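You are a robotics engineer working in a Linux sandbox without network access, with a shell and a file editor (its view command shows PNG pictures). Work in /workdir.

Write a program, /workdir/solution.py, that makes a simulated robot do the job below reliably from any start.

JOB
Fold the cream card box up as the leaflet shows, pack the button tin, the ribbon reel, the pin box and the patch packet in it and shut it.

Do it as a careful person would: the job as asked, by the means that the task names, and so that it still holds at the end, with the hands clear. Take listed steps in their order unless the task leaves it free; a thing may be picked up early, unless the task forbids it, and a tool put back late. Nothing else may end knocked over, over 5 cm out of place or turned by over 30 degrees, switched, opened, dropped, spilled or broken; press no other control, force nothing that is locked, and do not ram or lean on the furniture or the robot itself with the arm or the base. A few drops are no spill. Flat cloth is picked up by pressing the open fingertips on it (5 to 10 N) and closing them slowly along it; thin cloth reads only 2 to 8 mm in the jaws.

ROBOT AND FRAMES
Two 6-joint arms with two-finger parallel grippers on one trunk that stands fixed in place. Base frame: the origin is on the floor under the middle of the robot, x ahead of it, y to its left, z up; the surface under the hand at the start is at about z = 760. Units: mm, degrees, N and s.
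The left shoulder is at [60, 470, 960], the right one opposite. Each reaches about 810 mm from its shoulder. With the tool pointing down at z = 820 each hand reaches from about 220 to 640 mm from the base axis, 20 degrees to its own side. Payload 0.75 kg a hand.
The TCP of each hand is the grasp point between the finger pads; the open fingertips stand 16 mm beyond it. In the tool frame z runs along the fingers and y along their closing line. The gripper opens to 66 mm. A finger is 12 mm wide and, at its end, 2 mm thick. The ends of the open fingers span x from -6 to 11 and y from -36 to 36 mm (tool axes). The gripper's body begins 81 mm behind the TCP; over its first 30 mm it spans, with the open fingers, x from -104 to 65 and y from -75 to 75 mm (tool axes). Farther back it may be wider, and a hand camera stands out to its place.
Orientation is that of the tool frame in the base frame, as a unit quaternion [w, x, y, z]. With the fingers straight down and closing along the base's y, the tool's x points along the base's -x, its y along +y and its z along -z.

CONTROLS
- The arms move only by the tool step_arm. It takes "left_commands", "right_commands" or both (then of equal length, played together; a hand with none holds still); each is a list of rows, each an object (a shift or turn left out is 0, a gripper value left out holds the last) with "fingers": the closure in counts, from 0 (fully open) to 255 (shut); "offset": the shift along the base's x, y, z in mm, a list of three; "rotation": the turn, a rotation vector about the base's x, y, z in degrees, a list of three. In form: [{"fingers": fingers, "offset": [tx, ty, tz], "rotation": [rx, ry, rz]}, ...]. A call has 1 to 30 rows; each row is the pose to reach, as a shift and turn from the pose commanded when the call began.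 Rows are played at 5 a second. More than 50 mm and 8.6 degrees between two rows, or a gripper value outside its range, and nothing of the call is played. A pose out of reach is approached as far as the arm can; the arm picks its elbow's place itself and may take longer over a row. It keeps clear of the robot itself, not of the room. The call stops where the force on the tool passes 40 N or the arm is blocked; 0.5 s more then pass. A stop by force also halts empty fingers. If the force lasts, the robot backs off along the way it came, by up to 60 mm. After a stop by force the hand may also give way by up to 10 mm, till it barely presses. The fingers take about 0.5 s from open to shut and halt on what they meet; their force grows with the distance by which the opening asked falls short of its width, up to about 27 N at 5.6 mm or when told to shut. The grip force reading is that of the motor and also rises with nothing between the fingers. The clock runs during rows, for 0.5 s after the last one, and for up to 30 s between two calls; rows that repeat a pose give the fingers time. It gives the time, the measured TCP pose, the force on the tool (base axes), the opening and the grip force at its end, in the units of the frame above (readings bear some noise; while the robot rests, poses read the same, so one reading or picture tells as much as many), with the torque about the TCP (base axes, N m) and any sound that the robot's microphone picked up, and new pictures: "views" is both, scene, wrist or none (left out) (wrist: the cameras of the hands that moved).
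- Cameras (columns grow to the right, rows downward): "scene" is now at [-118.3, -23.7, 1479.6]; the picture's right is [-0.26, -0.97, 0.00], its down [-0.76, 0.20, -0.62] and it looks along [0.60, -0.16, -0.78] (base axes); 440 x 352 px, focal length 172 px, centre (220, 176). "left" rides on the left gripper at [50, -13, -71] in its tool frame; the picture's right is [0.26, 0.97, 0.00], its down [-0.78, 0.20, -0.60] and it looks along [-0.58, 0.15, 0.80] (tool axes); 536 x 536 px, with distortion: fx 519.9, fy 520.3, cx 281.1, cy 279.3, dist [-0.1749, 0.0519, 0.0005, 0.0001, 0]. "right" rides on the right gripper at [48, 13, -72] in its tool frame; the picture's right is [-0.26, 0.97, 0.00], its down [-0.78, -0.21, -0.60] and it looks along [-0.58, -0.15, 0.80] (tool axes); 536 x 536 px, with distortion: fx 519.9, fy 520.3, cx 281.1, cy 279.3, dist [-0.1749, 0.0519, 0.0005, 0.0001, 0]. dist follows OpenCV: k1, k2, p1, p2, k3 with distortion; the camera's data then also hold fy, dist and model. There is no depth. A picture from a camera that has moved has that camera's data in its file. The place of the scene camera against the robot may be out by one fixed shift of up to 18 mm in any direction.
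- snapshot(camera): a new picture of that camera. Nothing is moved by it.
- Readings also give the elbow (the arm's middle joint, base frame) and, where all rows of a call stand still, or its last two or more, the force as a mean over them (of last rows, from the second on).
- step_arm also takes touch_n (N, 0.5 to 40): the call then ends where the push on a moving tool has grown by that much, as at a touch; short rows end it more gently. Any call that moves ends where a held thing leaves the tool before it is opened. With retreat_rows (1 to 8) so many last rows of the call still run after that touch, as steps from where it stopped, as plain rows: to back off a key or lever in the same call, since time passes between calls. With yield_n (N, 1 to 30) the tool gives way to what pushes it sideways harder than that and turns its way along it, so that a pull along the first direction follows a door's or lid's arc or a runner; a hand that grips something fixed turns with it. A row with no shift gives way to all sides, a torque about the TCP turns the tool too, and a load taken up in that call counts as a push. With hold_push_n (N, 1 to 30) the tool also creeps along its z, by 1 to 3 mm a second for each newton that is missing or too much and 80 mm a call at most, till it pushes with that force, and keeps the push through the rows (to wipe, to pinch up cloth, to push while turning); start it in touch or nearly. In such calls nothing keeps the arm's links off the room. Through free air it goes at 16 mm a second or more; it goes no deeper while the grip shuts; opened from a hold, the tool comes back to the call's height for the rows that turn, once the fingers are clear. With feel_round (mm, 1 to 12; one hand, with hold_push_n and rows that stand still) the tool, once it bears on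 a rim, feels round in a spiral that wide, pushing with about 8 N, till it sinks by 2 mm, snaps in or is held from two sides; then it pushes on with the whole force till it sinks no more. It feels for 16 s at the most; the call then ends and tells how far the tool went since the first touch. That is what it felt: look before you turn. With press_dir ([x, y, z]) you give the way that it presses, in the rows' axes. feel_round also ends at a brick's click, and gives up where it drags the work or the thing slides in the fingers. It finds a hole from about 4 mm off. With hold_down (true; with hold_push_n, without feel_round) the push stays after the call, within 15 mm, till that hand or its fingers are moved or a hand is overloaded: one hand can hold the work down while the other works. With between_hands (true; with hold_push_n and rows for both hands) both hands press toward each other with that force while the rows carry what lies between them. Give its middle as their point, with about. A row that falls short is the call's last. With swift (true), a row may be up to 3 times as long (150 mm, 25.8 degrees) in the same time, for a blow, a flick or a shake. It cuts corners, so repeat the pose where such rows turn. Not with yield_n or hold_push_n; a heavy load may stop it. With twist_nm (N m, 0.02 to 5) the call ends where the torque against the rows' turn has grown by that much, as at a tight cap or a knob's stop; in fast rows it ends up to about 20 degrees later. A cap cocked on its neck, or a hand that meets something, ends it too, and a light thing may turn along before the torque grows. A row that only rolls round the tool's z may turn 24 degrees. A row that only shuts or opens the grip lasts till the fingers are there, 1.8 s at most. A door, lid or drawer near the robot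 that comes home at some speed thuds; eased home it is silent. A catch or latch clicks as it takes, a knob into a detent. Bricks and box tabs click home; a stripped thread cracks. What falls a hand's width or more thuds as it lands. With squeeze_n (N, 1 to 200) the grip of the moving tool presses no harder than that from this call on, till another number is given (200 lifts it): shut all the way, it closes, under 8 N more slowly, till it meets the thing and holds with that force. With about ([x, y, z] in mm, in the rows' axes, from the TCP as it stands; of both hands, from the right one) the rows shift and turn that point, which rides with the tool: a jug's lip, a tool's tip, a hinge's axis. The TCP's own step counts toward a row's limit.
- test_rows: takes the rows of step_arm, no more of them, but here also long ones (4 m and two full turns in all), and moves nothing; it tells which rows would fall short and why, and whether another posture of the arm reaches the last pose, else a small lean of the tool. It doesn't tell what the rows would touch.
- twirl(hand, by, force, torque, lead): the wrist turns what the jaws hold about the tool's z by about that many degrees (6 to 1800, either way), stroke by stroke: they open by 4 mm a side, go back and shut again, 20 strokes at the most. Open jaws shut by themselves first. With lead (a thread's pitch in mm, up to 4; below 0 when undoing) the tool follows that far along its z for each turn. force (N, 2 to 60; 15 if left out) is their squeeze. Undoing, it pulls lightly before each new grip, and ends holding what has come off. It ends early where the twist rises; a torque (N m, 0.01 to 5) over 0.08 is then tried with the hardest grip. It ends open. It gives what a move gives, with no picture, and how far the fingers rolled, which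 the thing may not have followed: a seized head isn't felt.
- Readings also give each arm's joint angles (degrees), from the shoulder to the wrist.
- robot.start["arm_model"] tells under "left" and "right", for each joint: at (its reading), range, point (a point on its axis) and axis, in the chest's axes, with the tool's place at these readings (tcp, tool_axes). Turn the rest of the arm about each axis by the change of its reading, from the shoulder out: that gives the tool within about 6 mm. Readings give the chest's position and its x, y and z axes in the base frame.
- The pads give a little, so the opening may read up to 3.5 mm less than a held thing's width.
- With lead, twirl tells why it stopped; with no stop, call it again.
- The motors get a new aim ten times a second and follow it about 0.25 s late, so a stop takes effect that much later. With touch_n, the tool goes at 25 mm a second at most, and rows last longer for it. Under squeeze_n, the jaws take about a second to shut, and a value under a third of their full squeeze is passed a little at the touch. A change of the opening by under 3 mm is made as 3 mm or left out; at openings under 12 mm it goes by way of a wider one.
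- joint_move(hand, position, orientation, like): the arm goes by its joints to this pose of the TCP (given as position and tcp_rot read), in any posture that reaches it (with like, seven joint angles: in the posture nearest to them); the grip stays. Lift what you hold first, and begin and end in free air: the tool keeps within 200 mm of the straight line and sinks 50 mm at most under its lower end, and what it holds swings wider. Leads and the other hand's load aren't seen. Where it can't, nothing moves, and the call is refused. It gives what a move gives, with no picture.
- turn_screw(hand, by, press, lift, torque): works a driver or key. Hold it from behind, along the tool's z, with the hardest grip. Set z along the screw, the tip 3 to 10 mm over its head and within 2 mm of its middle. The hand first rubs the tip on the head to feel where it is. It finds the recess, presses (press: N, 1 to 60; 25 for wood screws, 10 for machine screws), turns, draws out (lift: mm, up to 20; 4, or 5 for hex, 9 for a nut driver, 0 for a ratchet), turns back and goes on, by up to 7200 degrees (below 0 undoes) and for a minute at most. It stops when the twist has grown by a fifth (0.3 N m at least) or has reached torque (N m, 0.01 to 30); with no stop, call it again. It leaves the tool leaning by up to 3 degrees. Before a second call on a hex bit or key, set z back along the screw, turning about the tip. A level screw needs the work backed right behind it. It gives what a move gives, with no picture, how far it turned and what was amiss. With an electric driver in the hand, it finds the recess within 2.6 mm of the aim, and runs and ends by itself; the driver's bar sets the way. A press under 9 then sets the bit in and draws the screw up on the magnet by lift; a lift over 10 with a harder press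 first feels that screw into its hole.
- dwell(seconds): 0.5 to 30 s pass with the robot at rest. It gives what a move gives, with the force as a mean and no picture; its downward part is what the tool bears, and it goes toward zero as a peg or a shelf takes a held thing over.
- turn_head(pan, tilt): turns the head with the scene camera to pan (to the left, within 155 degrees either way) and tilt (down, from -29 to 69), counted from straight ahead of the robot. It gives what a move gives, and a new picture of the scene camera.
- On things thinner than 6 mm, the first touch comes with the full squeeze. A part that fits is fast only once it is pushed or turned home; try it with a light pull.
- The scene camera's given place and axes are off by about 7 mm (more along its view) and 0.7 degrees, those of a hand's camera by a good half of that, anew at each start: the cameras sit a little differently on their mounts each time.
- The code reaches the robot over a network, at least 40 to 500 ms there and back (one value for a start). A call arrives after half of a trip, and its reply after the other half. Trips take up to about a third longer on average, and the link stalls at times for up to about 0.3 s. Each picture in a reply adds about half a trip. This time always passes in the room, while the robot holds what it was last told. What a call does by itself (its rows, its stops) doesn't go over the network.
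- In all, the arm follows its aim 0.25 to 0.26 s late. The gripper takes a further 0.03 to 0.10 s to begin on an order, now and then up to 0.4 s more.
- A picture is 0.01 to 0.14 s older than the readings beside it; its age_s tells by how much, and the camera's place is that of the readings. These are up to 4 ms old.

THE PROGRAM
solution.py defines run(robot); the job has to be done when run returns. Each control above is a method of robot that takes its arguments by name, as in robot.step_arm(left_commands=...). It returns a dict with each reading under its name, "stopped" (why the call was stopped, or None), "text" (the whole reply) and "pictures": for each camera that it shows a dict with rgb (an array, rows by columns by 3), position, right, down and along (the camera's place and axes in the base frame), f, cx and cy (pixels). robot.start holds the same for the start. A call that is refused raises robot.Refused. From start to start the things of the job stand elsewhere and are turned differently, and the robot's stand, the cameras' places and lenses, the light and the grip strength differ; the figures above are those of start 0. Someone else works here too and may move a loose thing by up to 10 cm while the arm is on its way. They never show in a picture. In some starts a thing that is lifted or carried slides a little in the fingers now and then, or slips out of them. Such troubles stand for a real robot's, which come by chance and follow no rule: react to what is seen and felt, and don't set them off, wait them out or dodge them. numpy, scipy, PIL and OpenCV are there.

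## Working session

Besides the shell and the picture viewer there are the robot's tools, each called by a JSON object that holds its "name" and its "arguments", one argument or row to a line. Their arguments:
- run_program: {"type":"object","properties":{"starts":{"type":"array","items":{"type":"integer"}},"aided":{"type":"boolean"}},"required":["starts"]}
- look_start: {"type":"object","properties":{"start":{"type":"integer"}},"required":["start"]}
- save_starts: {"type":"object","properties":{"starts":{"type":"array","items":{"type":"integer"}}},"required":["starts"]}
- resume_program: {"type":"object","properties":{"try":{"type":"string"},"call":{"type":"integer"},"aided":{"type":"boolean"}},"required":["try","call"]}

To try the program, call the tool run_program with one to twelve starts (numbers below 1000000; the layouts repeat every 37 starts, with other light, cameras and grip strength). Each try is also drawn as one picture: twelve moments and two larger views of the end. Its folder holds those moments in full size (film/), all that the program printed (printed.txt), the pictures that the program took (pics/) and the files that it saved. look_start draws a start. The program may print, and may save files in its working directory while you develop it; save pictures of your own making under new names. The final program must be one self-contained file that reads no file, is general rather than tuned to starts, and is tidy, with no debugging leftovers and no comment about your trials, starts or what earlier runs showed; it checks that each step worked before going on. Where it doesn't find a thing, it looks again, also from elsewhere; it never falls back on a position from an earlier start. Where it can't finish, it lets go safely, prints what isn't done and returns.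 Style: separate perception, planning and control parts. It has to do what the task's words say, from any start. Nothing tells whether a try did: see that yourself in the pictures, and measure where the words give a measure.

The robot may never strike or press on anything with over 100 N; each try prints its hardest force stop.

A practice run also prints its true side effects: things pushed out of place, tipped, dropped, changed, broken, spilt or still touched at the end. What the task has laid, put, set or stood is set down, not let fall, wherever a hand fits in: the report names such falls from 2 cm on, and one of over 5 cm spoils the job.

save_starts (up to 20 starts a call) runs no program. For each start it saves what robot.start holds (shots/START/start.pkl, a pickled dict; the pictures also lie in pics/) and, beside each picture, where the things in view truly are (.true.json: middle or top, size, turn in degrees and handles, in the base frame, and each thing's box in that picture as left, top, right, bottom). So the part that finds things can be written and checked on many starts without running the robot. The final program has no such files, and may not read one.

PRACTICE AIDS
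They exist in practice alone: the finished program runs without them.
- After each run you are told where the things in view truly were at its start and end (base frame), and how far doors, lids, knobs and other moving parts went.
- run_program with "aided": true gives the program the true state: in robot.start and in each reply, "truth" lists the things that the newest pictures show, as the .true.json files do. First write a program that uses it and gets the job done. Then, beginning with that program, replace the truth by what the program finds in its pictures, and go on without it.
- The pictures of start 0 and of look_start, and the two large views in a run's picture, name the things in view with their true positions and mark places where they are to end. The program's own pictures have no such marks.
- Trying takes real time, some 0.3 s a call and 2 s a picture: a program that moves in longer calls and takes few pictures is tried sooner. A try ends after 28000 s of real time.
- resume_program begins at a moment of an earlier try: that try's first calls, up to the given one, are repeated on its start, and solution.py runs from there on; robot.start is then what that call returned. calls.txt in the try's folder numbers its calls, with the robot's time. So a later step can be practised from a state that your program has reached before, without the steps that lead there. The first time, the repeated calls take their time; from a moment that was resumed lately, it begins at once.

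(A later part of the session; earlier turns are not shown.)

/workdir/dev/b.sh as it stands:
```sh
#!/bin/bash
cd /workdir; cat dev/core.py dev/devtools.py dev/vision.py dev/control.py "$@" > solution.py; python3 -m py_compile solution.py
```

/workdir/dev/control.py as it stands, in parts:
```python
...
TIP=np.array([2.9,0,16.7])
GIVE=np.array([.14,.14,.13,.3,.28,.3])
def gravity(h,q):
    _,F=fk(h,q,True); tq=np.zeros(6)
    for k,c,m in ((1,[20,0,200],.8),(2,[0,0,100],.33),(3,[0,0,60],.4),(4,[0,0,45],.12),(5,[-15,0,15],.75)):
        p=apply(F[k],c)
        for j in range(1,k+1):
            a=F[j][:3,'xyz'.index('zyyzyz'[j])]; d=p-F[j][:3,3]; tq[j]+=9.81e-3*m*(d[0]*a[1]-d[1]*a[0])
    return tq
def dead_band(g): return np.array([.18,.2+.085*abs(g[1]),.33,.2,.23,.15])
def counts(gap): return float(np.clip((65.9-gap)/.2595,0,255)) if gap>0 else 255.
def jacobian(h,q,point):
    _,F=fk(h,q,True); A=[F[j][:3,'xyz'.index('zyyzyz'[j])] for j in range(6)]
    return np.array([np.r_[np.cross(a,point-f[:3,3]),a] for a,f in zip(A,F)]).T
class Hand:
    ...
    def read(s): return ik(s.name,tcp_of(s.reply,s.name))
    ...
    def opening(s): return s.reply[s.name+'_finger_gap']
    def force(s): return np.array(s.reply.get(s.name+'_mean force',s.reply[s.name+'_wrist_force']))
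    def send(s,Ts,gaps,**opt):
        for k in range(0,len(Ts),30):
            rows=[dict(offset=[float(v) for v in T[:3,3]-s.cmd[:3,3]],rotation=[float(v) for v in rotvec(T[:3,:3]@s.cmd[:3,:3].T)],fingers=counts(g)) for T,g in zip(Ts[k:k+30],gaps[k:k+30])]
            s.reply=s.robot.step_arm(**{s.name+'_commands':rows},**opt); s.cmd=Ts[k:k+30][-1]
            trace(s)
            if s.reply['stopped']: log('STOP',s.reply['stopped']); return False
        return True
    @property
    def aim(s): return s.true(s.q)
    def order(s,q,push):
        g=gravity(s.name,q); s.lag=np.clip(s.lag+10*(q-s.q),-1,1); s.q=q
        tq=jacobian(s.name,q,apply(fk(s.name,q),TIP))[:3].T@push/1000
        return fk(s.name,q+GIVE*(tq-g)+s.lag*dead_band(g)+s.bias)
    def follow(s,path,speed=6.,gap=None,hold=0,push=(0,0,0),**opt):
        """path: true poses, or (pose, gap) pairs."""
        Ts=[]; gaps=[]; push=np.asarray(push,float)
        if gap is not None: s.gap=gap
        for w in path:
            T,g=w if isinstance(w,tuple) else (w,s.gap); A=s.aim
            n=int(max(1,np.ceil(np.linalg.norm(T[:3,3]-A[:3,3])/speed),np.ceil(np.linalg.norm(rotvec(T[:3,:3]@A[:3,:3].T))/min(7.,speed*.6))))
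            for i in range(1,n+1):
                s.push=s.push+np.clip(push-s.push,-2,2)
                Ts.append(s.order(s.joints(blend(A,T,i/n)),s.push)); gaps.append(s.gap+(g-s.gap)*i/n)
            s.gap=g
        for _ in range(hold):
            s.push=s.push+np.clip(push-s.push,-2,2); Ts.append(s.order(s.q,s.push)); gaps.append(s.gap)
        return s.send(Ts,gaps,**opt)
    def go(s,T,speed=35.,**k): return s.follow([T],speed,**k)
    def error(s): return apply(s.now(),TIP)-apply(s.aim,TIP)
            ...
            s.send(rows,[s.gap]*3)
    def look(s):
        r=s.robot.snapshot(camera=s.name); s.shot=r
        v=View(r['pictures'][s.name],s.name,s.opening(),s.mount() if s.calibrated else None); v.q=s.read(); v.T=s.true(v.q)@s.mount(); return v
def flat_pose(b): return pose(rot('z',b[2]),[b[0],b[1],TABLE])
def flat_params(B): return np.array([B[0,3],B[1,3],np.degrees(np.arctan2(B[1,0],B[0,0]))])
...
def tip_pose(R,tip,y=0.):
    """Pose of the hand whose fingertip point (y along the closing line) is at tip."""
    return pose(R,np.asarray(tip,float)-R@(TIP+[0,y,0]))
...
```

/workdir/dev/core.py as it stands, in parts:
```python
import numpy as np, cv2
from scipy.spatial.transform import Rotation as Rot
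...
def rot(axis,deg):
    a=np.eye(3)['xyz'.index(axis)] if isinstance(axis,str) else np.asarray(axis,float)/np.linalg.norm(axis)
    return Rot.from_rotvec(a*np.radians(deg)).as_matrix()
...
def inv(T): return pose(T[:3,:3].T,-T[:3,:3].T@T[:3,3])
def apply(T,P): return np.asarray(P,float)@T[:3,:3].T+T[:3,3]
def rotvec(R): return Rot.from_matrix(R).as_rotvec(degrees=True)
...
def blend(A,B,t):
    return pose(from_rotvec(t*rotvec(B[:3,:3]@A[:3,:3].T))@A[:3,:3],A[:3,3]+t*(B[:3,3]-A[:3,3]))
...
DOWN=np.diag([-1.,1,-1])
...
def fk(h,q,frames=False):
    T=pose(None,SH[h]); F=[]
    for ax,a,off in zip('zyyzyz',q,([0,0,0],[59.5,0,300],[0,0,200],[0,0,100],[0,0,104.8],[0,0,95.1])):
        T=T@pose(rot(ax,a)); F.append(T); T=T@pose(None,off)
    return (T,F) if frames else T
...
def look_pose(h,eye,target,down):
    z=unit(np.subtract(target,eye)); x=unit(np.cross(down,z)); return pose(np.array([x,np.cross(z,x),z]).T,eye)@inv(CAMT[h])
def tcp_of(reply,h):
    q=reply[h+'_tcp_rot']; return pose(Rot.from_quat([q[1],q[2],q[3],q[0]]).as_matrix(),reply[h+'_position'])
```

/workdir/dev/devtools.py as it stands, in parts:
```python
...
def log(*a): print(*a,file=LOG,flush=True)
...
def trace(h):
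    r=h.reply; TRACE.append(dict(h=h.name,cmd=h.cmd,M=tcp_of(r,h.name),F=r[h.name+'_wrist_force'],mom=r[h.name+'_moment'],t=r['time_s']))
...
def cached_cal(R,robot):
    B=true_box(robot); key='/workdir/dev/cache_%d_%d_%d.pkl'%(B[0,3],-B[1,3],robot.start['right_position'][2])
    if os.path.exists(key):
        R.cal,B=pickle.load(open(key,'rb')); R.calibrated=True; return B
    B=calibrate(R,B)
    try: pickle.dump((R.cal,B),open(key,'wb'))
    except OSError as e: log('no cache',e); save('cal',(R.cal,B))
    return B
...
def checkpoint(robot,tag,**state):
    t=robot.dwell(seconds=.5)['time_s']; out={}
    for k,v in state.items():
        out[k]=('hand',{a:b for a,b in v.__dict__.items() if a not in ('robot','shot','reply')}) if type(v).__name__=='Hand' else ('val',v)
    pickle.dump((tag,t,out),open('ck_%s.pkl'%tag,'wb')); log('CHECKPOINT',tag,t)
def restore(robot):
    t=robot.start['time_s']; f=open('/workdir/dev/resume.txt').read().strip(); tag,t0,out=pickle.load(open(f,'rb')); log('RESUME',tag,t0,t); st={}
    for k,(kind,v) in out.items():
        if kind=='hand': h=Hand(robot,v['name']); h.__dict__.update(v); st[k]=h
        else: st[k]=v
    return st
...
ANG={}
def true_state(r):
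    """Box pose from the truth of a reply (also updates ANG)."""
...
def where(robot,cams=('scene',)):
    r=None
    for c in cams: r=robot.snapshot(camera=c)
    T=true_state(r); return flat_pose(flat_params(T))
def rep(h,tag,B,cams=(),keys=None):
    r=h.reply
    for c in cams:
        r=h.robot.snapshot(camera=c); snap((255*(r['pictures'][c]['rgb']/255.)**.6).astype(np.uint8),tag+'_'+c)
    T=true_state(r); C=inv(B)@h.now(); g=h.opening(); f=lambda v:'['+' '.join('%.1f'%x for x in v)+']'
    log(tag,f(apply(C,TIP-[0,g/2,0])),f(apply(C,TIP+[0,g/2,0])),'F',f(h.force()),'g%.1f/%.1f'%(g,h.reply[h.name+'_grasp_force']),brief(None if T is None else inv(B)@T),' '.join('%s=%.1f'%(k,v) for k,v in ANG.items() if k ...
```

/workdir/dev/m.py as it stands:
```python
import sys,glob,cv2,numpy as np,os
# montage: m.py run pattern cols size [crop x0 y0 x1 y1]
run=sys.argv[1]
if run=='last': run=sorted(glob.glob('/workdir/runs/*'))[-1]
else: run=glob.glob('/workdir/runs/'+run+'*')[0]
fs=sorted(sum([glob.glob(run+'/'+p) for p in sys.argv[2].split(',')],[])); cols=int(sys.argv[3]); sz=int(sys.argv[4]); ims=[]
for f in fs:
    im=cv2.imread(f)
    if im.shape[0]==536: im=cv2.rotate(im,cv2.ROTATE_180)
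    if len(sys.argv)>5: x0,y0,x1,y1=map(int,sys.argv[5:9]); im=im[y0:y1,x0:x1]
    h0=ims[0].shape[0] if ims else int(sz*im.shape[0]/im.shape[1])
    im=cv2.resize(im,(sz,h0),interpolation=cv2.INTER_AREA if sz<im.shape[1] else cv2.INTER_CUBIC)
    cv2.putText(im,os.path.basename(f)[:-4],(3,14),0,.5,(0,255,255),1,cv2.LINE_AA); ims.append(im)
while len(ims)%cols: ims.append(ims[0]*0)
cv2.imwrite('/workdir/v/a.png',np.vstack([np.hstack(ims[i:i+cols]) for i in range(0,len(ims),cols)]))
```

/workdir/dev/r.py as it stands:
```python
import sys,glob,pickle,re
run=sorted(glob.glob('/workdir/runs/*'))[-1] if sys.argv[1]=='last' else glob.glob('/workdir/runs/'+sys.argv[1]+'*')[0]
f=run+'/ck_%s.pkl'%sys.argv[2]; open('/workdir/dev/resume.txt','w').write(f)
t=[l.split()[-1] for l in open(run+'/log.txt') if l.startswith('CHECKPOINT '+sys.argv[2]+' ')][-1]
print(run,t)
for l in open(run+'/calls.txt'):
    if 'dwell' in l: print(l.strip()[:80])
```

```bash
cd /workdir; python3 - <<'EOF'
s=open('dev/control.py').read()
s=s.replace("""GIVE=np.array([.14,.14,.13,.3,.28,.3])""","""GIVE=np.array([.14,.14,.13,.3,.28,.3])
COMPLY=np.array([.2,.18,.2,.4,.4,.5])""")
s=s.replace("""        g=gravity(s.name,q); s.lag=np.clip(s.lag+10*(q-s.q),-1,1); s.q=q
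        tq=jacobian(s.name,q,apply(fk(s.name,q),TIP))[:3].T@push/1000
        return fk(s.name,q+GIVE*(tq-g)+s.lag*dead_band(g)+s.bias)""","""        g=gravity(s.name,q); tq=jacobian(s.name,q,apply(fk(s.name,q),TIP))[:3].T@push/1000
        s.lag=np.clip(s.lag+5*(q-s.q)+np.clip(.15*tq,-.4,.4),-1,1); s.q=q
        return fk(s.name,q-GIVE*g+COMPLY*tq+s.lag*dead_band(g)+s.bias)""")
s=s.replace("""    def look(s):""","""    def trim(s,force):
        \"\"\"The push to ask for next, so that the reading comes to the given downward force.\"\"\"
        return [0,0,float(np.clip(s.push[2]-.6*(force-s.force()[2]),-force-15,0))]
    def press(s,force,tol=3.,**opt):
        push=[0,0,min(s.push[2],-.7*force)]
        for _ in range(5):
            s.follow([],hold=max(2,int(abs(push[2]-s.push[2])/3)+1),push=push,**opt)
            if abs(s.force()[2]-force)<tol: break
            push=s.trim(force)
    def look(s):""")
s=s.replace("np.clip(push-s.push,-2,2)","np.clip(push-s.push,-3,3)")
open('dev/control.py','w').write(s)
EOF
cat > dev/e6.py <<'EOF'
def run(robot):
    R=Hand(robot,'right'); L=Hand(robot,'left')
    B=cached_cal(R,robot); OFF=B@inv(flat_pose(flat_params(true_state(robot.start))))
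    L.go(look_pose('left',apply(B,[-130,300,70]),apply(B,[-100,0,20]),[0,0,1]))
    name,pt,d,yaw,dist='side-',(-96.5,0),(-1,0),90,7
    out=np.array([*d,0.]); ax=np.cross(out,[0,0,1]); R0=rot('z',yaw)@DOWN; sg=np.sign(R0[:,1]@out); W=50.8; K=[name]
    inner=np.array([*pt,3.])-dist*out
    def P(a,g,dz=0): return (tip_pose(B[:3,:3]@rot(ax,a)@R0,apply(B,inner+[0,0,dz]),-sg*g/2),g)
    def leave(a,g):
        R.follow([(P(a,g,3)[0],g+3)],3,hold=3); R.follow([(P(a,min(66,g+30),5))],4); R.follow([P(0,66,80)],15); rep(R,'up',B,('left',),K)
    for it in range(3):
        B=OFF@where(robot); th=np.radians(ANG.get(name,0)); g0=dist+W*np.cos(th); a0=-2.5; log('---',it)
        R.follow([P(a0,66,80)],30); R.follow([P(a0,66,6)],6); rep(R,'above',B,(),K)
        R.follow([P(a0,66,0)],1.5); R.follow([P(a0,g0+2,0)],1); R.press(18); rep(R,'push',B,(),K)
        R.follow([(P(a0,g0,0)[0],0)],5,gap=0,hold=4,push=R.push,squeeze_n=7); rep(R,'sq',B,(),K)
        g=R.opening()
        for a in (6,14,21,28):
            g=R.opening()-1
            R.follow([(P(a,g)[0],0)],4,push=R.trim(18),squeeze_n=7 if a<15 else 4); rep(R,'a%d'%a,B,(),K)
            if R.opening()<25: break
        leave(a,R.opening())
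        if ANG[name]>33: break
    checkpoint(robot,'half',R=R,L=L,OFF=OFF)
EOF
dev/b.sh dev/e6.py
```

```text
(no output)
```

{"name": "run_program", "arguments": {
  "starts": [19],
  "aided": true
}}

```text
start 19: the program ran to its end; ended at 76 s after 47 calls; force stops 0; side effects: none; picture: runs/017_start19/film.png
truly, at the start (base frame, mm): cream card box middle [395.0, -300.0, 761.0], turned 180.0 degrees; button tin middle [425.0, 136.0, 774.0], turned -106.0 degrees; cream card box inside top [395.0, -302.0, 763.0], turned 180.0 degrees; ribbon reel middle [319.0, 77.0, 774.0], turned -106.0 degrees; pin box middle [402.0, 53.0, 773.0], turned -106.0 degrees; patch packet middle [342.0, 160.0, 774.0], turned -106.0 degrees; cream card box left side middle [517.0, -300.0, 761.0], turned to -0.0 degrees (shut 90.0, open 0.0); cream card box front wall middle [395.0, -183.0, 761.0], turned to -0.0 degrees (shut 90.0, open 0.0); cream card box back wall middle [395.0, -418.0, 761.0], turned to -0.0 degrees (shut 90.0, open 0.0); cream card box left front ear middle [517.0, -183.0, 761.0], turned to -0.0 degrees (shut 90.0, open 0.0); cream card box wall top middle [395.0, -154.0, 761.0], turned to 0.0 degrees (shut 90.0, open 0.0); cream card box left back ear middle [517.0, -417.0, 761.0], turned to 0.0 degrees (shut 90.0, open 0.0); cream card box right side middle [273.0, -300.0, 761.0], turned to 0.0 degrees (shut 90.0, open 0.0); leaflet middle [673.0, -370.0, 893.0], turned -97.0 degrees; cream card box inner wall middle [395.0, -126.0, 761.0], turned to 0.0 degrees (shut 90.0, open 0.0); wooden tray middle [372.0, 107.0, 766.0], turned -106.0 degrees
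truly, at the end (base frame, mm): cream card box middle [413.0, -304.0, 762.0], turned 177.0 degrees; cream card box inside top [413.0, -306.0, 763.0], turned 177.0 degrees; ribbon reel middle [319.0, 77.0, 774.0], turned -106.0 degrees; pin box middle [402.0, 53.0, 773.0], turned -106.0 degrees; patch packet middle [342.0, 160.0, 774.0], turned -106.0 degrees; cream card box right side middle [293.0, -297.0, 771.0], turned to 20.5 degrees (shut 90.0, open 0.0); cream card box right front ear middle [300.0, -180.0, 770.0], turned to 0.0 degrees (shut 90.0, open 0.0); cream card box right back ear middle [286.0, -414.0, 770.0], turned to 0.0 degrees (shut 90.0, open 0.0); cream card box inner wall middle [424.0, -130.0, 762.0], turned to -0.0 degrees (shut 90.0, open 0.0); cream card box wall top middle [422.0, -158.0, 762.0], turned to -0.0 degrees (shut 90.0, open 0.0); cream card box front wall middle [420.0, -187.0, 762.0], turned to 0.0 degrees (shut 90.0, open 0.0); cream card box back wall middle [406.0, -421.0, 761.0], turned to -0.0 degrees (shut 90.0, open 0.0); wooden tray middle [372.0, 107.0, 766.0], turned -106.0 degrees; cream card box right lid wing middle [288.0, -530.0, 762.0], turned to 0.0 degrees (shut 90.0, open 0.0); cream card box left side middle [535.0, -312.0, 762.0], turned to 0.0 degrees (shut 90.0, open 0.0); cream card box lid middle [400.0, -533.0, 761.0], turned to 0.0 degrees (shut 90.0, open 0.0)
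truly, parts that move: cream card box left side turns from 90 (shut) to 0 (open) degrees: -0 at the start, -0 to -0 on the way, 0 at the end; cream card box front wall turns from 90 (shut) to 0 (open) degrees: -0 at the start, -0 to -0 on the way, 0 at the end; cream card box back wall turns from 90 (shut) to 0 (open) degrees: -0 at the start, -0 to -0 on the way, -0 at the end; cream card box left front ear turns from 90 (shut) to 0 (open) degrees: -0 at the start, -0 to -0 on the way, 0 at the end; cream card box wall top turns from 90 (shut) to 0 (open) degrees: 0 at the start, 0 to 0 on the way, -0 at the end; cream card box left back ear turns from 90 (shut) to 0 (open) degrees: 0 at the start, 0 to 0 on the way, 0 at the end; cream card box right side turns from 90 (shut) to 0 (open) degrees: 0 at the start, 0 to 48 on the way, 20.5 at the end; cream card box inner wall turns from 90 (shut) to 0 (open) degrees: 0 at the start, 0 to 0 on the way, -0 at the end
```

```bash
cd /workdir; cat $(ls -d runs/* | tail -1)/log.txt
```

```text
--- 0
above [-90.0 0.8 7.4] [-156.0 0.2 4.4] F [0.9 0.3 2.2] g66.1/0.0 (-4.9 3.4 -0.5|0.0 0.0 0.5) 
push [-89.7 -0.2 1.6] [-149.5 -0.4 -1.0] F [-4.5 -1.6 17.8] g59.8/0.1 (-4.7 3.8 0.2|0.1 0.0 0.5) 
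sq [-90.4 -0.2 1.5] [-146.7 -0.4 -1.1] F [-1.4 -1.9 19.9] g56.3/5.6 (-4.9 3.8 0.1|0.2 -0.1 0.5) 
a6 [-90.5 -0.1 1.6] [-146.4 -0.3 7.3] F [-4.5 -3.2 18.9] g56.2/4.6 (-5.0 3.8 0.1|0.1 -0.1 0.5) side-=9.6
a14 [-90.7 0.1 1.6] [-144.5 -0.1 14.7] F [-4.5 -3.6 18.9] g55.4/6.7 (-4.9 3.8 0.1|0.1 -0.0 0.5) side-=18.4
a21 [-94.7 -0.3 2.3] [-132.2 -0.4 16.6] F [1.4 -0.7 3.7] g40.1/0.0 (-7.4 4.0 0.4|0.0 -0.1 0.8) side-=3.2
a28 [-104.7 -1.6 2.4] [-114.2 -1.6 7.6] F [-0.6 -0.3 3.9] g10.8/0.0 (-10.1 4.1 0.1|0.1 -0.1 1.2) side-=3.2
up [-88.8 1.2 81.5] [-154.9 1.0 81.7] F [1.7 1.8 0.6] g66.1/0.0 (8.8 0.2 0.2|0.1 0.0 -2.5) side-=3.2
--- 1
above [-90.8 0.8 6.9] [-156.8 0.2 4.0] F [1.1 1.5 1.6] g66.1/0.2 (-5.0 3.3 0.2|0.1 0.0 0.5) side-=3.2
push [-90.6 0.5 1.7] [-150.7 0.1 -1.0] F [-4.5 -0.6 19.5] g60.1/0.0 (-4.6 2.9 0.1|0.1 -0.1 0.5) side-=3.2
sq [-91.1 0.4 1.5] [-146.3 0.0 -1.2] F [-0.4 -0.6 17.5] g55.3/9.3 (-5.2 3.0 0.2|0.1 -0.1 0.6) side-=3.2
a6 [-91.3 0.4 1.7] [-145.9 -0.0 7.3] F [-4.6 -1.9 17.3] g54.9/7.6 (-5.1 3.0 0.1|0.1 -0.2 0.6) side-=12.8
a14 [-91.3 0.6 1.8] [-144.0 0.3 14.9] F [-5.8 -3.6 18.6] g54.4/6.4 (-5.0 2.9 0.2|0.1 -0.1 0.6) side-=21.7
a21 [-91.3 0.7 1.9] [-141.5 0.3 21.3] F [-4.8 -2.3 19.3] g53.8/4.6 (-4.9 2.9 0.1|0.1 -0.2 0.6) side-=29.5
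a28 [-91.5 0.8 1.9] [-138.7 0.5 27.1] F [-4.9 -3.6 20.0] g53.5/2.7 (-4.9 2.9 0.2|0.1 -0.2 0.6) side-=37.2
up [-89.7 1.0 81.6] [-155.8 1.0 81.6] F [1.9 1.4 -0.4] g66.1/0.1 (-2.0 2.9 0.4|-0.0 -0.1 0.2) side-=13.3
--- 2
above [-89.8 1.0 6.7] [-155.9 0.8 3.8] F [0.1 0.7 1.3] g66.1/0.0 (-5.0 3.3 0.4|-0.0 -0.1 0.5) side-=13.3
push [-91.0 0.8 1.5] [-148.1 0.6 -1.0] F [-3.8 0.6 17.4] g57.2/0.1 (-5.3 3.3 0.2|0.1 -0.1 0.5) side-=13.3
sq [-91.3 0.5 1.5] [-144.7 0.2 -1.2] F [-0.8 1.4 17.6] g53.5/6.7 (-5.7 3.4 0.2|0.0 -0.2 0.6) side-=13.3
a6 [-91.3 0.8 1.6] [-143.9 0.5 7.0] F [-5.4 -3.1 18.7] g52.9/4.8 (-5.7 3.3 0.3|0.1 -0.1 0.6) side-=23.1
a14 [-91.4 0.9 1.8] [-142.0 0.6 14.6] F [-6.5 -1.7 19.2] g52.2/5.0 (-5.7 3.3 0.2|0.0 -0.1 0.6) side-=32.4
a21 [-91.6 1.0 1.9] [-139.8 0.6 20.4] F [-6.0 -1.7 19.3] g51.7/2.7 (-5.5 3.3 0.2|0.0 -0.2 0.6) side-=40.0
a28 [-91.5 1.0 2.1] [-136.4 0.7 26.1] F [-4.6 -2.2 17.7] g50.9/2.4 (-5.6 3.4 0.2|0.0 -0.2 0.6) side-=48.0
up [-88.8 0.8 82.3] [-154.7 0.8 82.4] F [2.4 1.2 -0.8] g65.9/0.0 (-3.2 3.3 0.2|0.1 -0.1 0.3) side-=20.5
CHECKPOINT half 76.4
```

```bash
cd /workdir; python3 dev/r.py last half; cat > dev/e9.py <<'EOF'
def run(robot):
    st=restore(robot); R,L,OFF=st['R'],st['L'],st['OFF']
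    name,pt,d,yaw='side-',(-96.5,0),(-1,0),90
    out=np.array([*d,0.]); ax=np.cross(out,[0,0,1]); R0=rot('z',yaw)@DOWN; sg=np.sign(R0[:,1]@out); W=50.8; K=[name]
    def P(a,g,dz=0): return (tip_pose(B[:3,:3]@rot(ax,a)@R0,apply(B,np.array([*pt,3.+dz])-dist*out),-sg*g/2),g)
    def leave(a,g):
        R.follow([(P(a,g,3)[0],g+3)],3,hold=3); R.follow([(P(a,min(66,g+40),5))],4); R.follow([P(0,66,80)],15); rep(R,'up',B,('left',),K)
    def land(a0=-2.5):
        R.follow([P(a0,66,80)],30); R.follow([P(a0,66,6)],6); R.follow([P(a0,66,0)],1.5)
    dist=13; B=OFF@where(robot); g0=dist+W*np.cos(np.radians(ANG[name])); land()
    R.press(18); R.follow([(P(-2.5,g0,0)[0],0)],5,gap=0,hold=4,push=R.push,squeeze_n=7); rep(R,'sq',B,(),K)
    for a in (12,24,34,42):
        R.follow([(P(a,R.opening()-2)[0],0)],4,push=R.trim(16),squeeze_n=7 if a<15 else 4); rep(R,'a%d'%a,B,(),K)
    leave(a,R.opening())
    for top in (0,20,40):
        dist=5; B=OFF@where(robot); land(); R.press(14); log('--- close',top)
        for g in (50,40,30,20,10,5):
            R.follow([P(-2.5+min(top,15)*(66-g)/61,g)],2.5,hold=1,push=R.trim(14),squeeze_n=12); rep(R,'c%d'%g,B,(),K)
        for a in range(min(top,20),top+1,10):
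            R.follow([P(a,2)],4,hold=1,push=R.trim(10),squeeze_n=12); rep(R,'t%d'%a,B,('left',) if a==top else (),K)
        leave(a,R.opening())
    robot.dwell(seconds=30); rep(R,'later',B,('left',),K)
    checkpoint(robot,'side',R=R,L=L,OFF=OFF)
EOF
dev/b.sh dev/e9.py
```

```text
/workdir/runs/017_start19 76.4
47 76.4 s dwell
```

{"name": "resume_program", "arguments": {
  "try": "017_start19",
  "call": 47,
  "aided": true
}}

```text
start 19: the program ran to its end; ended at 224 s after 81 calls; force stops 0; side effects: none; picture: runs/018_start19/film.png
truly, at the start (base frame, mm): cream card box middle [395.0, -300.0, 761.0], turned 180.0 degrees; button tin middle [425.0, 136.0, 774.0], turned -106.0 degrees; cream card box inside top [395.0, -302.0, 763.0], turned 180.0 degrees; ribbon reel middle [319.0, 77.0, 774.0], turned -106.0 degrees; pin box middle [402.0, 53.0, 773.0], turned -106.0 degrees; patch packet middle [342.0, 160.0, 774.0], turned -106.0 degrees; cream card box left side middle [517.0, -300.0, 761.0], turned to -0.0 degrees (shut 90.0, open 0.0); cream card box front wall middle [395.0, -183.0, 761.0], turned to -0.0 degrees (shut 90.0, open 0.0); cream card box back wall middle [395.0, -418.0, 761.0], turned to -0.0 degrees (shut 90.0, open 0.0); cream card box left front ear middle [517.0, -183.0, 761.0], turned to -0.0 degrees (shut 90.0, open 0.0); cream card box wall top middle [395.0, -154.0, 761.0], turned to 0.0 degrees (shut 90.0, open 0.0); cream card box left back ear middle [517.0, -417.0, 761.0], turned to 0.0 degrees (shut 90.0, open 0.0); cream card box right side middle [273.0, -300.0, 761.0], turned to 0.0 degrees (shut 90.0, open 0.0); leaflet middle [673.0, -370.0, 893.0], turned -97.0 degrees; cream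 card box inner wall middle [395.0, -126.0, 761.0], turned to 0.0 degrees (shut 90.0, open 0.0); wooden tray middle [372.0, 107.0, 766.0], turned -106.0 degrees
truly, at the end (base frame, mm): cream card box middle [448.0, -293.0, 762.0], turned 173.0 degrees; button tin middle [425.0, 136.0, 774.0], turned -106.0 degrees; cream card box inside top [447.0, -295.0, 763.0], turned 173.0 degrees; ribbon reel middle [319.0, 77.0, 774.0], turned -106.0 degrees; pin box middle [402.0, 53.0, 773.0], turned -106.0 degrees; patch packet middle [342.0, 160.0, 774.0], turned -106.0 degrees; cream card box right side middle [342.0, -281.0, 785.0], turned to 66.6 degrees (shut 90.0, open 0.0); cream card box right front ear middle [355.0, -164.0, 785.0], turned to 0.0 degrees (shut 90.0, open 0.0); cream card box right back ear middle [328.0, -397.0, 785.0], turned to 0.0 degrees (shut 90.0, open 0.0); cream card box inner wall middle [467.0, -119.0, 762.0], turned to 0.0 degrees (shut 90.0, open 0.0); cream card box wall top middle [464.0, -148.0, 762.0], turned to -0.0 degrees (shut 90.0, open 0.0); cream card box front wall middle [461.0, -176.0, 762.0], turned to 0.0 degrees (shut 90.0, open 0.0); cream card box back wall middle [434.0, -409.0, 762.0], turned to -0.0 degrees (shut 90.0, open 0.0); wooden tray middle [372.0, 107.0, 766.0], turned -106.0 degrees; cream card box right lid wing middle [310.0, -511.0, 762.0], turned to 0.0 degrees (shut 90.0, open 0.0); cream card box left side middle [569.0, -307.0, 762.0], turned to 0.9 degrees (shut 90.0, open 0.0)
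truly, parts that move: cream card box left side turns from 90 (shut) to 0 (open) degrees: -0 at the start, -0 to 1.2 on the way, 0.9 at the end; cream card box front wall turns from 90 (shut) to 0 (open) degrees: -0 at the start, -0 to 0.1 on the way, 0 at the end; cream card box back wall turns from 90 (shut) to 0 (open) degrees: -0 at the start, -0.1 to 0.1 on the way, -0 at the end; cream card box left front ear turns from 90 (shut) to 0 (open) degrees: -0 at the start, -0 to 0.1 on the way, 0.1 at the end; cream card box wall top turns from 90 (shut) to 0 (open) degrees: 0 at the start, 0 to 0 on the way, -0 at the end; cream card box left back ear turns from 90 (shut) to 0 (open) degrees: 0 at the start, 0 to 0.2 on the way, 0.2 at the end; cream card box right side turns from 90 (shut) to 0 (open) degrees: 0 at the start, 0 to 119.6 on the way, 66.6 at the end; cream card box inner wall turns from 90 (shut) to 0 (open) degrees: 0 at the start, 0 to 0 on the way, 0 at the end
```

```bash
cd /workdir; cat $(ls -d runs/* | tail -1)/log.txt; python3 dev/m.py last 'd*_left.jpg' 4 260
```

```text
RESUME half 76.4 76.4
sq [-86.6 0.0 1.5] [-143.0 -0.3 -1.0] F [-3.5 -0.8 11.2] g56.5/8.2 (-6.6 3.9 0.2|0.1 -0.2 0.8) side-=20.5
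a12 [-86.5 0.5 1.6] [-139.6 0.1 13.1] F [-6.5 -2.4 18.5] g54.4/7.0 (-6.5 3.9 0.1|0.1 -0.1 0.7) side-=39.2
a24 [-90.6 0.6 2.2] [-134.7 0.2 22.2] F [-7.0 -1.8 13.7] g48.4/2.6 (-4.6 3.8 0.2|0.1 -0.1 0.6) side-=50.4
a34 [-91.7 0.9 3.0] [-127.5 0.7 27.9] F [-8.6 -3.6 16.1] g43.6/4.2 (0.3 3.7 0.1|0.1 -0.1 0.3) side-=57.7
a42 [-91.3 0.8 2.9] [-123.1 0.5 32.7] F [-10.4 -3.0 19.6] g43.6/3.4 (0.5 3.8 0.2|0.1 -0.2 0.3) side-=66.1
up [-83.1 0.4 81.8] [-149.0 0.2 81.9] F [2.5 1.5 -1.0] g65.9/0.0 (9.2 2.8 0.2|0.1 -0.1 0.1) side-=31.8
--- close 0
c50 [-95.9 1.1 1.5] [-145.1 0.9 -0.5] F [-6.2 -1.8 13.5] g49.3/0.0 (-6.4 3.8 0.1|0.1 -0.1 0.7) side-=31.8
c40 [-95.8 1.1 1.3] [-136.5 0.9 -0.2] F [-8.0 -2.8 18.6] g40.7/4.9 (-6.4 3.8 0.2|0.0 -0.2 0.7) side-=34.6
c30 [-94.7 1.4 1.5] [-124.5 1.3 0.2] F [-3.7 -0.2 6.4] g29.9/4.0 (-4.1 3.7 0.1|0.1 -0.1 0.5) side-=48.7
c20 [-94.8 1.0 1.2] [-115.4 1.0 0.3] F [-6.5 -1.9 14.2] g20.7/2.9 (-4.2 3.8 0.2|0.0 -0.1 0.6) side-=60.4
STOP stopped in row 3 (right hand): the held thing left the tool; the commanded pose is now the measured one
c10 [-94.9 1.1 1.6] [-104.6 1.1 1.2] F [-1.7 -1.4 5.4] g9.7/3.5 (-4.1 3.8 0.2|0.1 -0.1 0.6) side-=73.6
STOP stopped in row 3 (right hand): the held thing left the tool; the commanded pose is now the measured one
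c5 [-95.7 1.2 1.4] [-100.7 1.2 1.2] F [0.9 -0.2 1.7] g5.0/2.8 (-5.7 3.5 0.3|0.0 -0.1 0.7) side-=79.4
STOP stopped in row 3 (right hand): the held thing left the tool; the commanded pose is now the measured one
t0 [-97.2 0.6 1.5] [-99.7 0.5 1.5] F [0.7 0.7 1.8] g2.5/28.5 (-7.2 3.3 0.3|0.0 -0.1 0.9) side-=88.1
up [-91.6 6.1 91.0] [-157.7 5.5 89.1] F [-0.2 -0.5 -1.0] g66.1/0.0 (4.5 6.7 0.2|0.1 -0.1 -0.7) side-=44.7
--- close 20
c50 [-100.8 -0.0 1.4] [-151.9 -0.8 2.7] F [-3.6 -1.1 8.9] g51.1/0.0 (-10.1 4.0 0.2|0.0 -0.1 1.3) side-=36.0
c40 [-102.0 -0.3 1.5] [-143.6 -0.9 4.4] F [-6.5 -2.9 14.2] g41.8/0.0 (-11.2 4.1 0.3|-0.0 -0.1 1.4) side-=36.0
c30 [-101.9 0.4 1.7] [-131.6 -0.1 5.0] F [-2.8 -1.1 12.3] g29.9/1.4 (-11.2 4.1 0.3|0.0 -0.1 1.4) side-=57.0
c20 [-102.0 0.7 1.9] [-121.8 0.4 4.9] F [-4.7 -2.7 14.6] g20.0/1.5 (-11.4 4.2 0.2|0.0 -0.1 1.5) side-=71.8
STOP stopped in row 4 (right hand): the held thing left the tool; the commanded pose is now the measured one
c10 [-101.6 0.6 1.7] [-110.8 0.5 3.6] F [-1.6 -1.1 7.2] g9.4/0.9 (-11.4 4.2 0.2|0.1 -0.1 1.4) side-=87.5
c5 [-102.3 1.5 2.7] [-106.7 1.4 3.7] F [-1.4 -0.1 0.7] g4.5/5.1 (-12.5 4.7 0.3|0.0 -0.0 1.3) side-=94.1
STOP stopped in row 5 (right hand): the held thing left the tool; the commanded pose is now the measured one
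t20 [-98.8 2.4 3.6] [-102.4 2.3 4.8] F [-1.6 -1.2 0.7] g3.8/4.7 (-9.6 5.3 0.8|-0.0 0.4 1.1) side-=106.3
up [-92.5 9.0 100.1] [-157.9 7.6 97.0] F [2.0 1.7 -1.1] g65.5/0.0 (-0.5 9.3 0.2|0.1 -0.0 -0.6) side-=54.5
--- close 40
c50 [-104.9 -1.3 4.3] [-154.9 -2.1 5.0] F [-2.2 -0.5 0.5] g50.0/0.0 (-11.7 2.9 0.3|-0.1 0.0 1.0) side-=41.9
c40 [-104.6 -0.8 4.3] [-144.6 -1.5 6.6] F [-2.4 -1.7 0.2] g40.1/0.0 (-13.1 3.2 0.2|0.1 0.0 1.2) side-=41.9
c30 [-105.2 0.3 5.1] [-133.7 -0.2 7.9] F [-2.6 -0.7 4.6] g28.6/1.7 (-12.3 3.5 -0.0|0.1 -0.0 1.1) side-=55.1
c20 [-103.9 0.6 4.6] [-122.9 0.3 7.3] F [-2.9 -1.9 2.2] g19.1/1.9 (-13.0 3.6 -0.0|0.1 -0.0 1.3) side-=72.1
c10 [-104.6 0.6 3.8] [-113.3 0.4 5.4] F [-2.6 -0.2 0.7] g8.8/2.0 (-14.6 3.9 0.2|0.1 0.0 1.4) side-=87.5
c5 [-103.4 0.8 3.4] [-108.9 0.7 4.5] F [-3.7 -1.3 1.7] g5.6/2.1 (-13.9 3.4 0.2|0.0 0.0 1.4) side-=92.8
STOP stopped in row 5 (right hand): the held thing left the tool; the commanded pose is now the measured one
t20 [-100.2 2.1 5.1] [-102.2 2.1 5.8] F [-1.0 -1.3 0.7] g2.2/32.0 (-10.9 4.7 0.8|-0.1 0.4 1.4) side-=106.0
t30 [-99.1 2.4 5.7] [-101.1 2.4 6.8] F [-2.3 -1.6 1.0] g2.3/32.2 (-10.0 5.6 1.7|-0.1 0.8 1.4) side-=114.8
t40 [-97.2 3.2 4.7] [-99.9 3.1 6.7] F [-2.4 -0.1 1.3] g3.4/4.1 (-8.1 5.8 1.3|0.0 0.6 1.4) side-=119.6
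up [-92.7 10.1 102.6] [-158.7 8.5 99.0] F [2.4 1.5 -0.7] g66.1/0.0 (-0.6 8.7 0.2|0.1 0.0 0.1) side-=66.6
later [-92.7 10.1 102.6] [-158.7 8.5 99.0] F [2.4 1.5 -0.7] g66.1/0.0 (-0.6 8.7 0.2|0.1 0.0 0.1) side-=66.6
CHECKPOINT side 223.7
```

```bash
cd /workdir; python3 - <<'EOF'
s=open('dev/control.py').read()
old=s[s.index("    def send(s,Ts"):s.index("    @property")]
new='''    def send(s,Ts,gaps,**opt):
        while Ts:
            rows=[dict(offset=[float(v) for v in T[:3,3]-s.cmd[:3,3]],rotation=[float(v) for v in rotvec(T[:3,:3]@s.cmd[:3,:3].T)],fingers=counts(g)) for T,g in zip(Ts[:30],gaps)]
            s.reply=s.robot.step_arm(**{s.name+'_commands':rows},**opt); done=len(rows); s.cmd=Ts[done-1]; why=s.reply['stopped']
            trace(s)
            if why:
                log('STOP',why); s.cmd=tcp_of(s.reply,s.name)
                if 'held thing left' not in why:
                    s.q=s.read(); s.push=np.zeros(3); s.lag=np.zeros(6); return False
                done=int(re.search(r'row (\\d+)',why).group(1))-1
                if np.linalg.norm(rotvec(Ts[done][:3,:3]@s.cmd[:3,:3].T))>8: Ts=Ts[:done]+[blend(s.cmd,Ts[done],.5)]+Ts[done:]; gaps=gaps[:done+1]+gaps[done:]
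            Ts,gaps=Ts[done:],gaps[done:]
        return True
'''
s=s.replace(old,new)
open('dev/control.py','w').write(s)
s=open('dev/core.py').read().replace("import numpy as np, cv2","import re\nimport numpy as np, cv2"); open('dev/core.py','w').write(s)
EOF
cat > dev/e9.py <<'EOF'
def run(robot):
    st=restore(robot); R,L,OFF=st['R'],st['L'],st['OFF']
    name,pt,d,yaw='side-',(-96.5,0),(-1,0),90
    out=np.array([*d,0.]); ax=np.cross(out,[0,0,1]); R0=rot('z',yaw)@DOWN; sg=np.sign(R0[:,1]@out); W=50.8; K=[name]
    def P(a,g,dz=0): return (tip_pose(B[:3,:3]@rot(ax,a)@R0,apply(B,np.array([*pt,3.+dz])-dist*out),-sg*g/2),g)
    def O(a,g,u,z): return (tip_pose(B[:3,:3]@rot(ax,a)@R0,apply(B,np.array([*pt,z])+u*out),sg*g/2),g)
    def leave(a,g):
        R.follow([(P(a,g,3)[0],g+3)],3,hold=3); R.follow([(P(a,min(66,g+40),5))],4); R.follow([P(0,66,80)],15); rep(R,'up',B,('left',),K)
    def land(a0=-2.5):
        R.follow([P(a0,66,80)],30); R.follow([P(a0,66,6)],6); R.follow([P(a0,66,0)],1.5)
    dist=13; B=OFF@where(robot); g0=dist+W*np.cos(np.radians(ANG[name])); land()
    R.press(18); R.follow([(P(-2.5,g0,0)[0],0)],5,gap=0,hold=4,push=R.push,squeeze_n=7); rep(R,'sq',B,(),K)
    for a in (12,24,34):
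        R.follow([(P(a,R.opening()-2)[0],0)],4,push=R.trim(18),squeeze_n=7 if a<15 else 4); rep(R,'a%d'%a,B,(),K)
    leave(a,R.opening())
    dist=19; B=OFF@where(robot); land(); R.press(14); log('--- close')
    for a,g in ((3,58),(10,50),(18,42),(27,34),(36,26),(42,20),(44,15)):
        R.follow([P(a,g)],4,hold=1,push=R.trim(14),squeeze_n=20); rep(R,'c%d'%g,B,('left',) if g==15 else (),K)
    u,z=-dist+15*np.cos(np.radians(44)),3+15*np.sin(np.radians(44))
    R.follow([O(20,20,u,z),O(10,40,u,z),O(3,66,u,z)],4); rep(R,'step',B,('left',),K)
    for u,z in ((-11,10),(-13,7),(-14,5),(-14,3)):
        R.follow([O(0,66,u,z)],1.5,hold=2,push=[0,0,-8]); rep(R,'f%d'%z,B,(),K)
    R.press(20); rep(R,'flat',B,('left',),K)
    R.follow([O(0,66,-5,20),O(0,66,12,30),O(0,66,20,80)],4); rep(R,'up',B,('left',),K); log(R.error())
    checkpoint(robot,'side',R=R,L=L,OFF=OFF)
EOF
dev/b.sh dev/e9.py
```

```text
(no output)
```

{"name": "resume_program", "arguments": {
  "try": "017_start19",
  "call": 47,
  "aided": true
}}

```text
start 19: the program ran to its end; ended at 144 s after 43 calls; force stops 0; side effects: none; picture: runs/019_start19/film.png
truly, at the start (base frame, mm): cream card box middle [395.0, -300.0, 761.0], turned 180.0 degrees; button tin middle [425.0, 136.0, 774.0], turned -106.0 degrees; cream card box inside top [395.0, -302.0, 763.0], turned 180.0 degrees; ribbon reel middle [319.0, 77.0, 774.0], turned -106.0 degrees; pin box middle [402.0, 53.0, 773.0], turned -106.0 degrees; patch packet middle [342.0, 160.0, 774.0], turned -106.0 degrees; cream card box left side middle [517.0, -300.0, 761.0], turned to -0.0 degrees (shut 90.0, open 0.0); cream card box front wall middle [395.0, -183.0, 761.0], turned to -0.0 degrees (shut 90.0, open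 0.0); cream card box back wall middle [395.0, -418.0, 761.0], turned to -0.0 degrees (shut 90.0, open 0.0); cream card box left front ear middle [517.0, -183.0, 761.0], turned to -0.0 degrees (shut 90.0, open 0.0); cream card box wall top middle [395.0, -154.0, 761.0], turned to 0.0 degrees (shut 90.0, open 0.0); cream card box left back ear middle [517.0, -417.0, 761.0], turned to 0.0 degrees (shut 90.0, open 0.0); cream card box right side middle [273.0, -300.0, 761.0], turned to 0.0 degrees (shut 90.0, open 0.0); leaflet middle [673.0, -370.0, 893.0], turned -97.0 degrees; cream card box inner wall middle [395.0, -126.0, 761.0], turned to 0.0 degrees (shut 90.0, open 0.0); wooden tray middle [372.0, 107.0, 766.0], turned -106.0 degrees
truly, at the end (base frame, mm): cream card box middle [455.0, -309.0, 762.0], turned 174.0 degrees; cream card box inside top [455.0, -311.0, 763.0], turned 174.0 degrees; ribbon reel middle [319.0, 77.0, 774.0], turned -106.0 degrees; pin box middle [402.0, 53.0, 773.0], turned -106.0 degrees; patch packet middle [342.0, 160.0, 774.0], turned -106.0 degrees; cream card box right side middle [347.0, -298.0, 784.0], turned to 61.6 degrees (shut 90.0, open 0.0); cream card box right front ear middle [359.0, -181.0, 784.0], turned to -0.0 degrees (shut 90.0, open 0.0); cream card box right back ear middle [335.0, -414.0, 784.0], turned to 0.0 degrees (shut 90.0, open 0.0); cream card box front wall middle [467.0, -192.0, 762.0], turned to 0.0 degrees (shut 90.0, open 0.0); cream card box back wall middle [443.0, -426.0, 762.0], turned to -0.0 degrees (shut 90.0, open 0.0); cream card box inner wall middle [473.0, -135.0, 762.0], turned to 0.0 degrees (shut 90.0, open 0.0); cream card box wall top middle [470.0, -164.0, 762.0], turned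 to -0.0 degrees (shut 90.0, open 0.0); wooden tray middle [372.0, 107.0, 766.0], turned -106.0 degrees; cream card box left side middle [577.0, -322.0, 762.0], turned to 0.2 degrees (shut 90.0, open 0.0); cream card box right lid wing middle [319.0, -529.0, 762.0], turned to 0.0 degrees (shut 90.0, open 0.0); cream card box lid middle [431.0, -537.0, 761.0], turned to 0.0 degrees (shut 90.0, open 0.0)
truly, parts that move: cream card box left side turns from 90 (shut) to 0 (open) degrees: -0 at the start, -0 to 0.2 on the way, 0.2 at the end; cream card box front wall turns from 90 (shut) to 0 (open) degrees: -0 at the start, -0 to -0 on the way, 0 at the end; cream card box back wall turns from 90 (shut) to 0 (open) degrees: -0 at the start, -0 to -0 on the way, -0 at the end; cream card box left front ear turns from 90 (shut) to 0 (open) degrees: -0 at the start, -0 to -0 on the way, 0 at the end; cream card box wall top turns from 90 (shut) to 0 (open) degrees: 0 at the start, 0 to 0 on the way, -0 at the end; cream card box left back ear turns from 90 (shut) to 0 (open) degrees: 0 at the start, 0 to 0 on the way, 0 at the end; cream card box right side turns from 90 (shut) to 0 (open) degrees: 0 at the start, 0 to 113.7 on the way, 61.6 at the end; cream card box inner wall turns from 90 (shut) to 0 (open) degrees: 0 at the start, 0 to 0 on the way, 0 at the end
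```

```bash
cd /workdir; cat $(ls -d runs/* | tail -1)/log.txt; python3 dev/m.py last 'd*_left.jpg' 5 260
```

```text
RESUME half 76.4 76.4
sq [-87.2 0.7 1.6] [-142.0 0.3 -0.9] F [-4.1 -1.0 15.9] g54.9/8.8 (-5.9 3.4 0.3|0.0 -0.0 0.6) side-=20.7
a12 [-87.5 0.5 1.7] [-139.2 0.0 12.9] F [-6.1 -1.9 18.2] g52.9/8.3 (-5.8 3.4 0.3|0.0 -0.1 0.5) side-=39.0
a24 [-91.3 0.9 2.0] [-133.7 0.5 21.4] F [-6.3 -1.4 13.6] g46.6/4.8 (-3.3 3.5 0.2|0.1 -0.1 0.4) side-=50.2
a34 [-92.7 0.7 3.0] [-127.7 0.6 28.0] F [-9.2 -2.2 24.6] g43.0/7.7 (-1.1 3.2 0.3|0.1 -0.1 0.3) side-=59.7
up [-83.1 0.7 81.7] [-149.2 0.6 81.7] F [2.9 1.3 -0.1] g66.1/0.1 (8.7 3.0 0.4|-0.0 -0.1 -0.5) side-=28.8
--- close
c58 [-78.5 -0.4 1.7] [-137.6 -0.5 4.6] F [-3.9 -3.0 11.8] g59.2/4.5 (-5.5 3.4 0.3|0.0 -0.1 0.6) side-=35.3
c50 [-82.0 -0.0 1.6] [-132.9 -0.3 10.9] F [-9.3 -3.6 20.5] g51.7/4.8 (-3.7 3.2 0.1|0.1 -0.1 0.4) side-=46.0
c42 [-82.6 1.6 1.9] [-124.0 1.6 15.9] F [-8.3 -2.2 13.5] g43.7/3.6 (3.5 3.5 0.1|0.1 -0.2 -0.1) side-=54.7
c34 [-83.2 2.7 3.2] [-116.2 2.7 20.7] F [-9.2 -1.8 15.1] g37.3/10.3 (8.4 3.3 0.1|0.1 -0.1 -0.6) side-=64.2
STOP stopped in row 5 (right hand): the held thing left the tool; the commanded pose is now the measured one
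c26 [-78.8 1.6 3.4] [-99.0 1.8 18.1] F [-2.6 -1.3 0.6] g25.0/1.6 (11.4 2.0 0.4|0.0 -0.0 -0.7) side-=92.4
STOP stopped in row 4 (right hand): the held thing left the tool; the commanded pose is now the measured one
c20 [-77.7 1.6 4.9] [-91.6 1.7 17.3] F [-4.7 -1.7 3.9] g18.7/2.2 (11.3 2.0 -0.0|0.1 -0.1 -0.5) side-=105.3
c15 [-78.5 1.3 2.5] [-89.6 1.3 13.3] F [-5.8 -1.1 8.5] g15.5/0.2 (9.5 2.4 0.1|0.1 -0.0 -0.2) side-=113.7
step [-19.8 3.7 16.1] [-85.7 3.4 19.0] F [1.5 1.8 -0.6] g65.9/0.7 (23.1 2.8 0.2|0.0 -0.1 -1.2) side-=70.6
f10 [-19.6 1.0 11.2] [-85.3 0.6 11.0] F [1.6 1.3 -0.2] g65.7/0.4 (23.0 2.4 0.2|0.0 -0.1 -1.1) side-=67.9
f7 [-21.1 -0.5 6.2] [-87.0 -1.0 6.4] F [-1.1 -0.2 1.4] g65.9/0.5 (23.1 2.3 0.3|0.0 -0.1 -1.1) side-=66.0
f5 [-21.1 -0.6 4.2] [-87.0 -1.1 4.6] F [-2.9 -0.5 0.4] g65.9/0.7 (23.1 2.4 0.1|0.1 -0.1 -1.2) side-=65.9
f3 [-18.9 0.3 3.6] [-84.6 -0.2 3.4] F [-0.9 -0.0 1.5] g65.7/0.6 (23.4 2.5 0.3|0.0 -0.1 -1.2) side-=67.5
flat [-19.4 -0.5 1.2] [-84.9 -1.0 1.3] F [-1.2 0.8 18.1] g65.5/0.1 (23.4 2.5 0.1|0.1 -0.1 -1.2) side-=66.9
up [-47.6 1.8 85.8] [-113.1 1.6 84.9] F [-0.1 -0.2 -2.5] g65.5/0.0 (23.3 2.2 0.2|0.1 -0.0 -1.1) side-=61.6
[3.2 1.4 5.3]
CHECKPOINT side 143.6
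```

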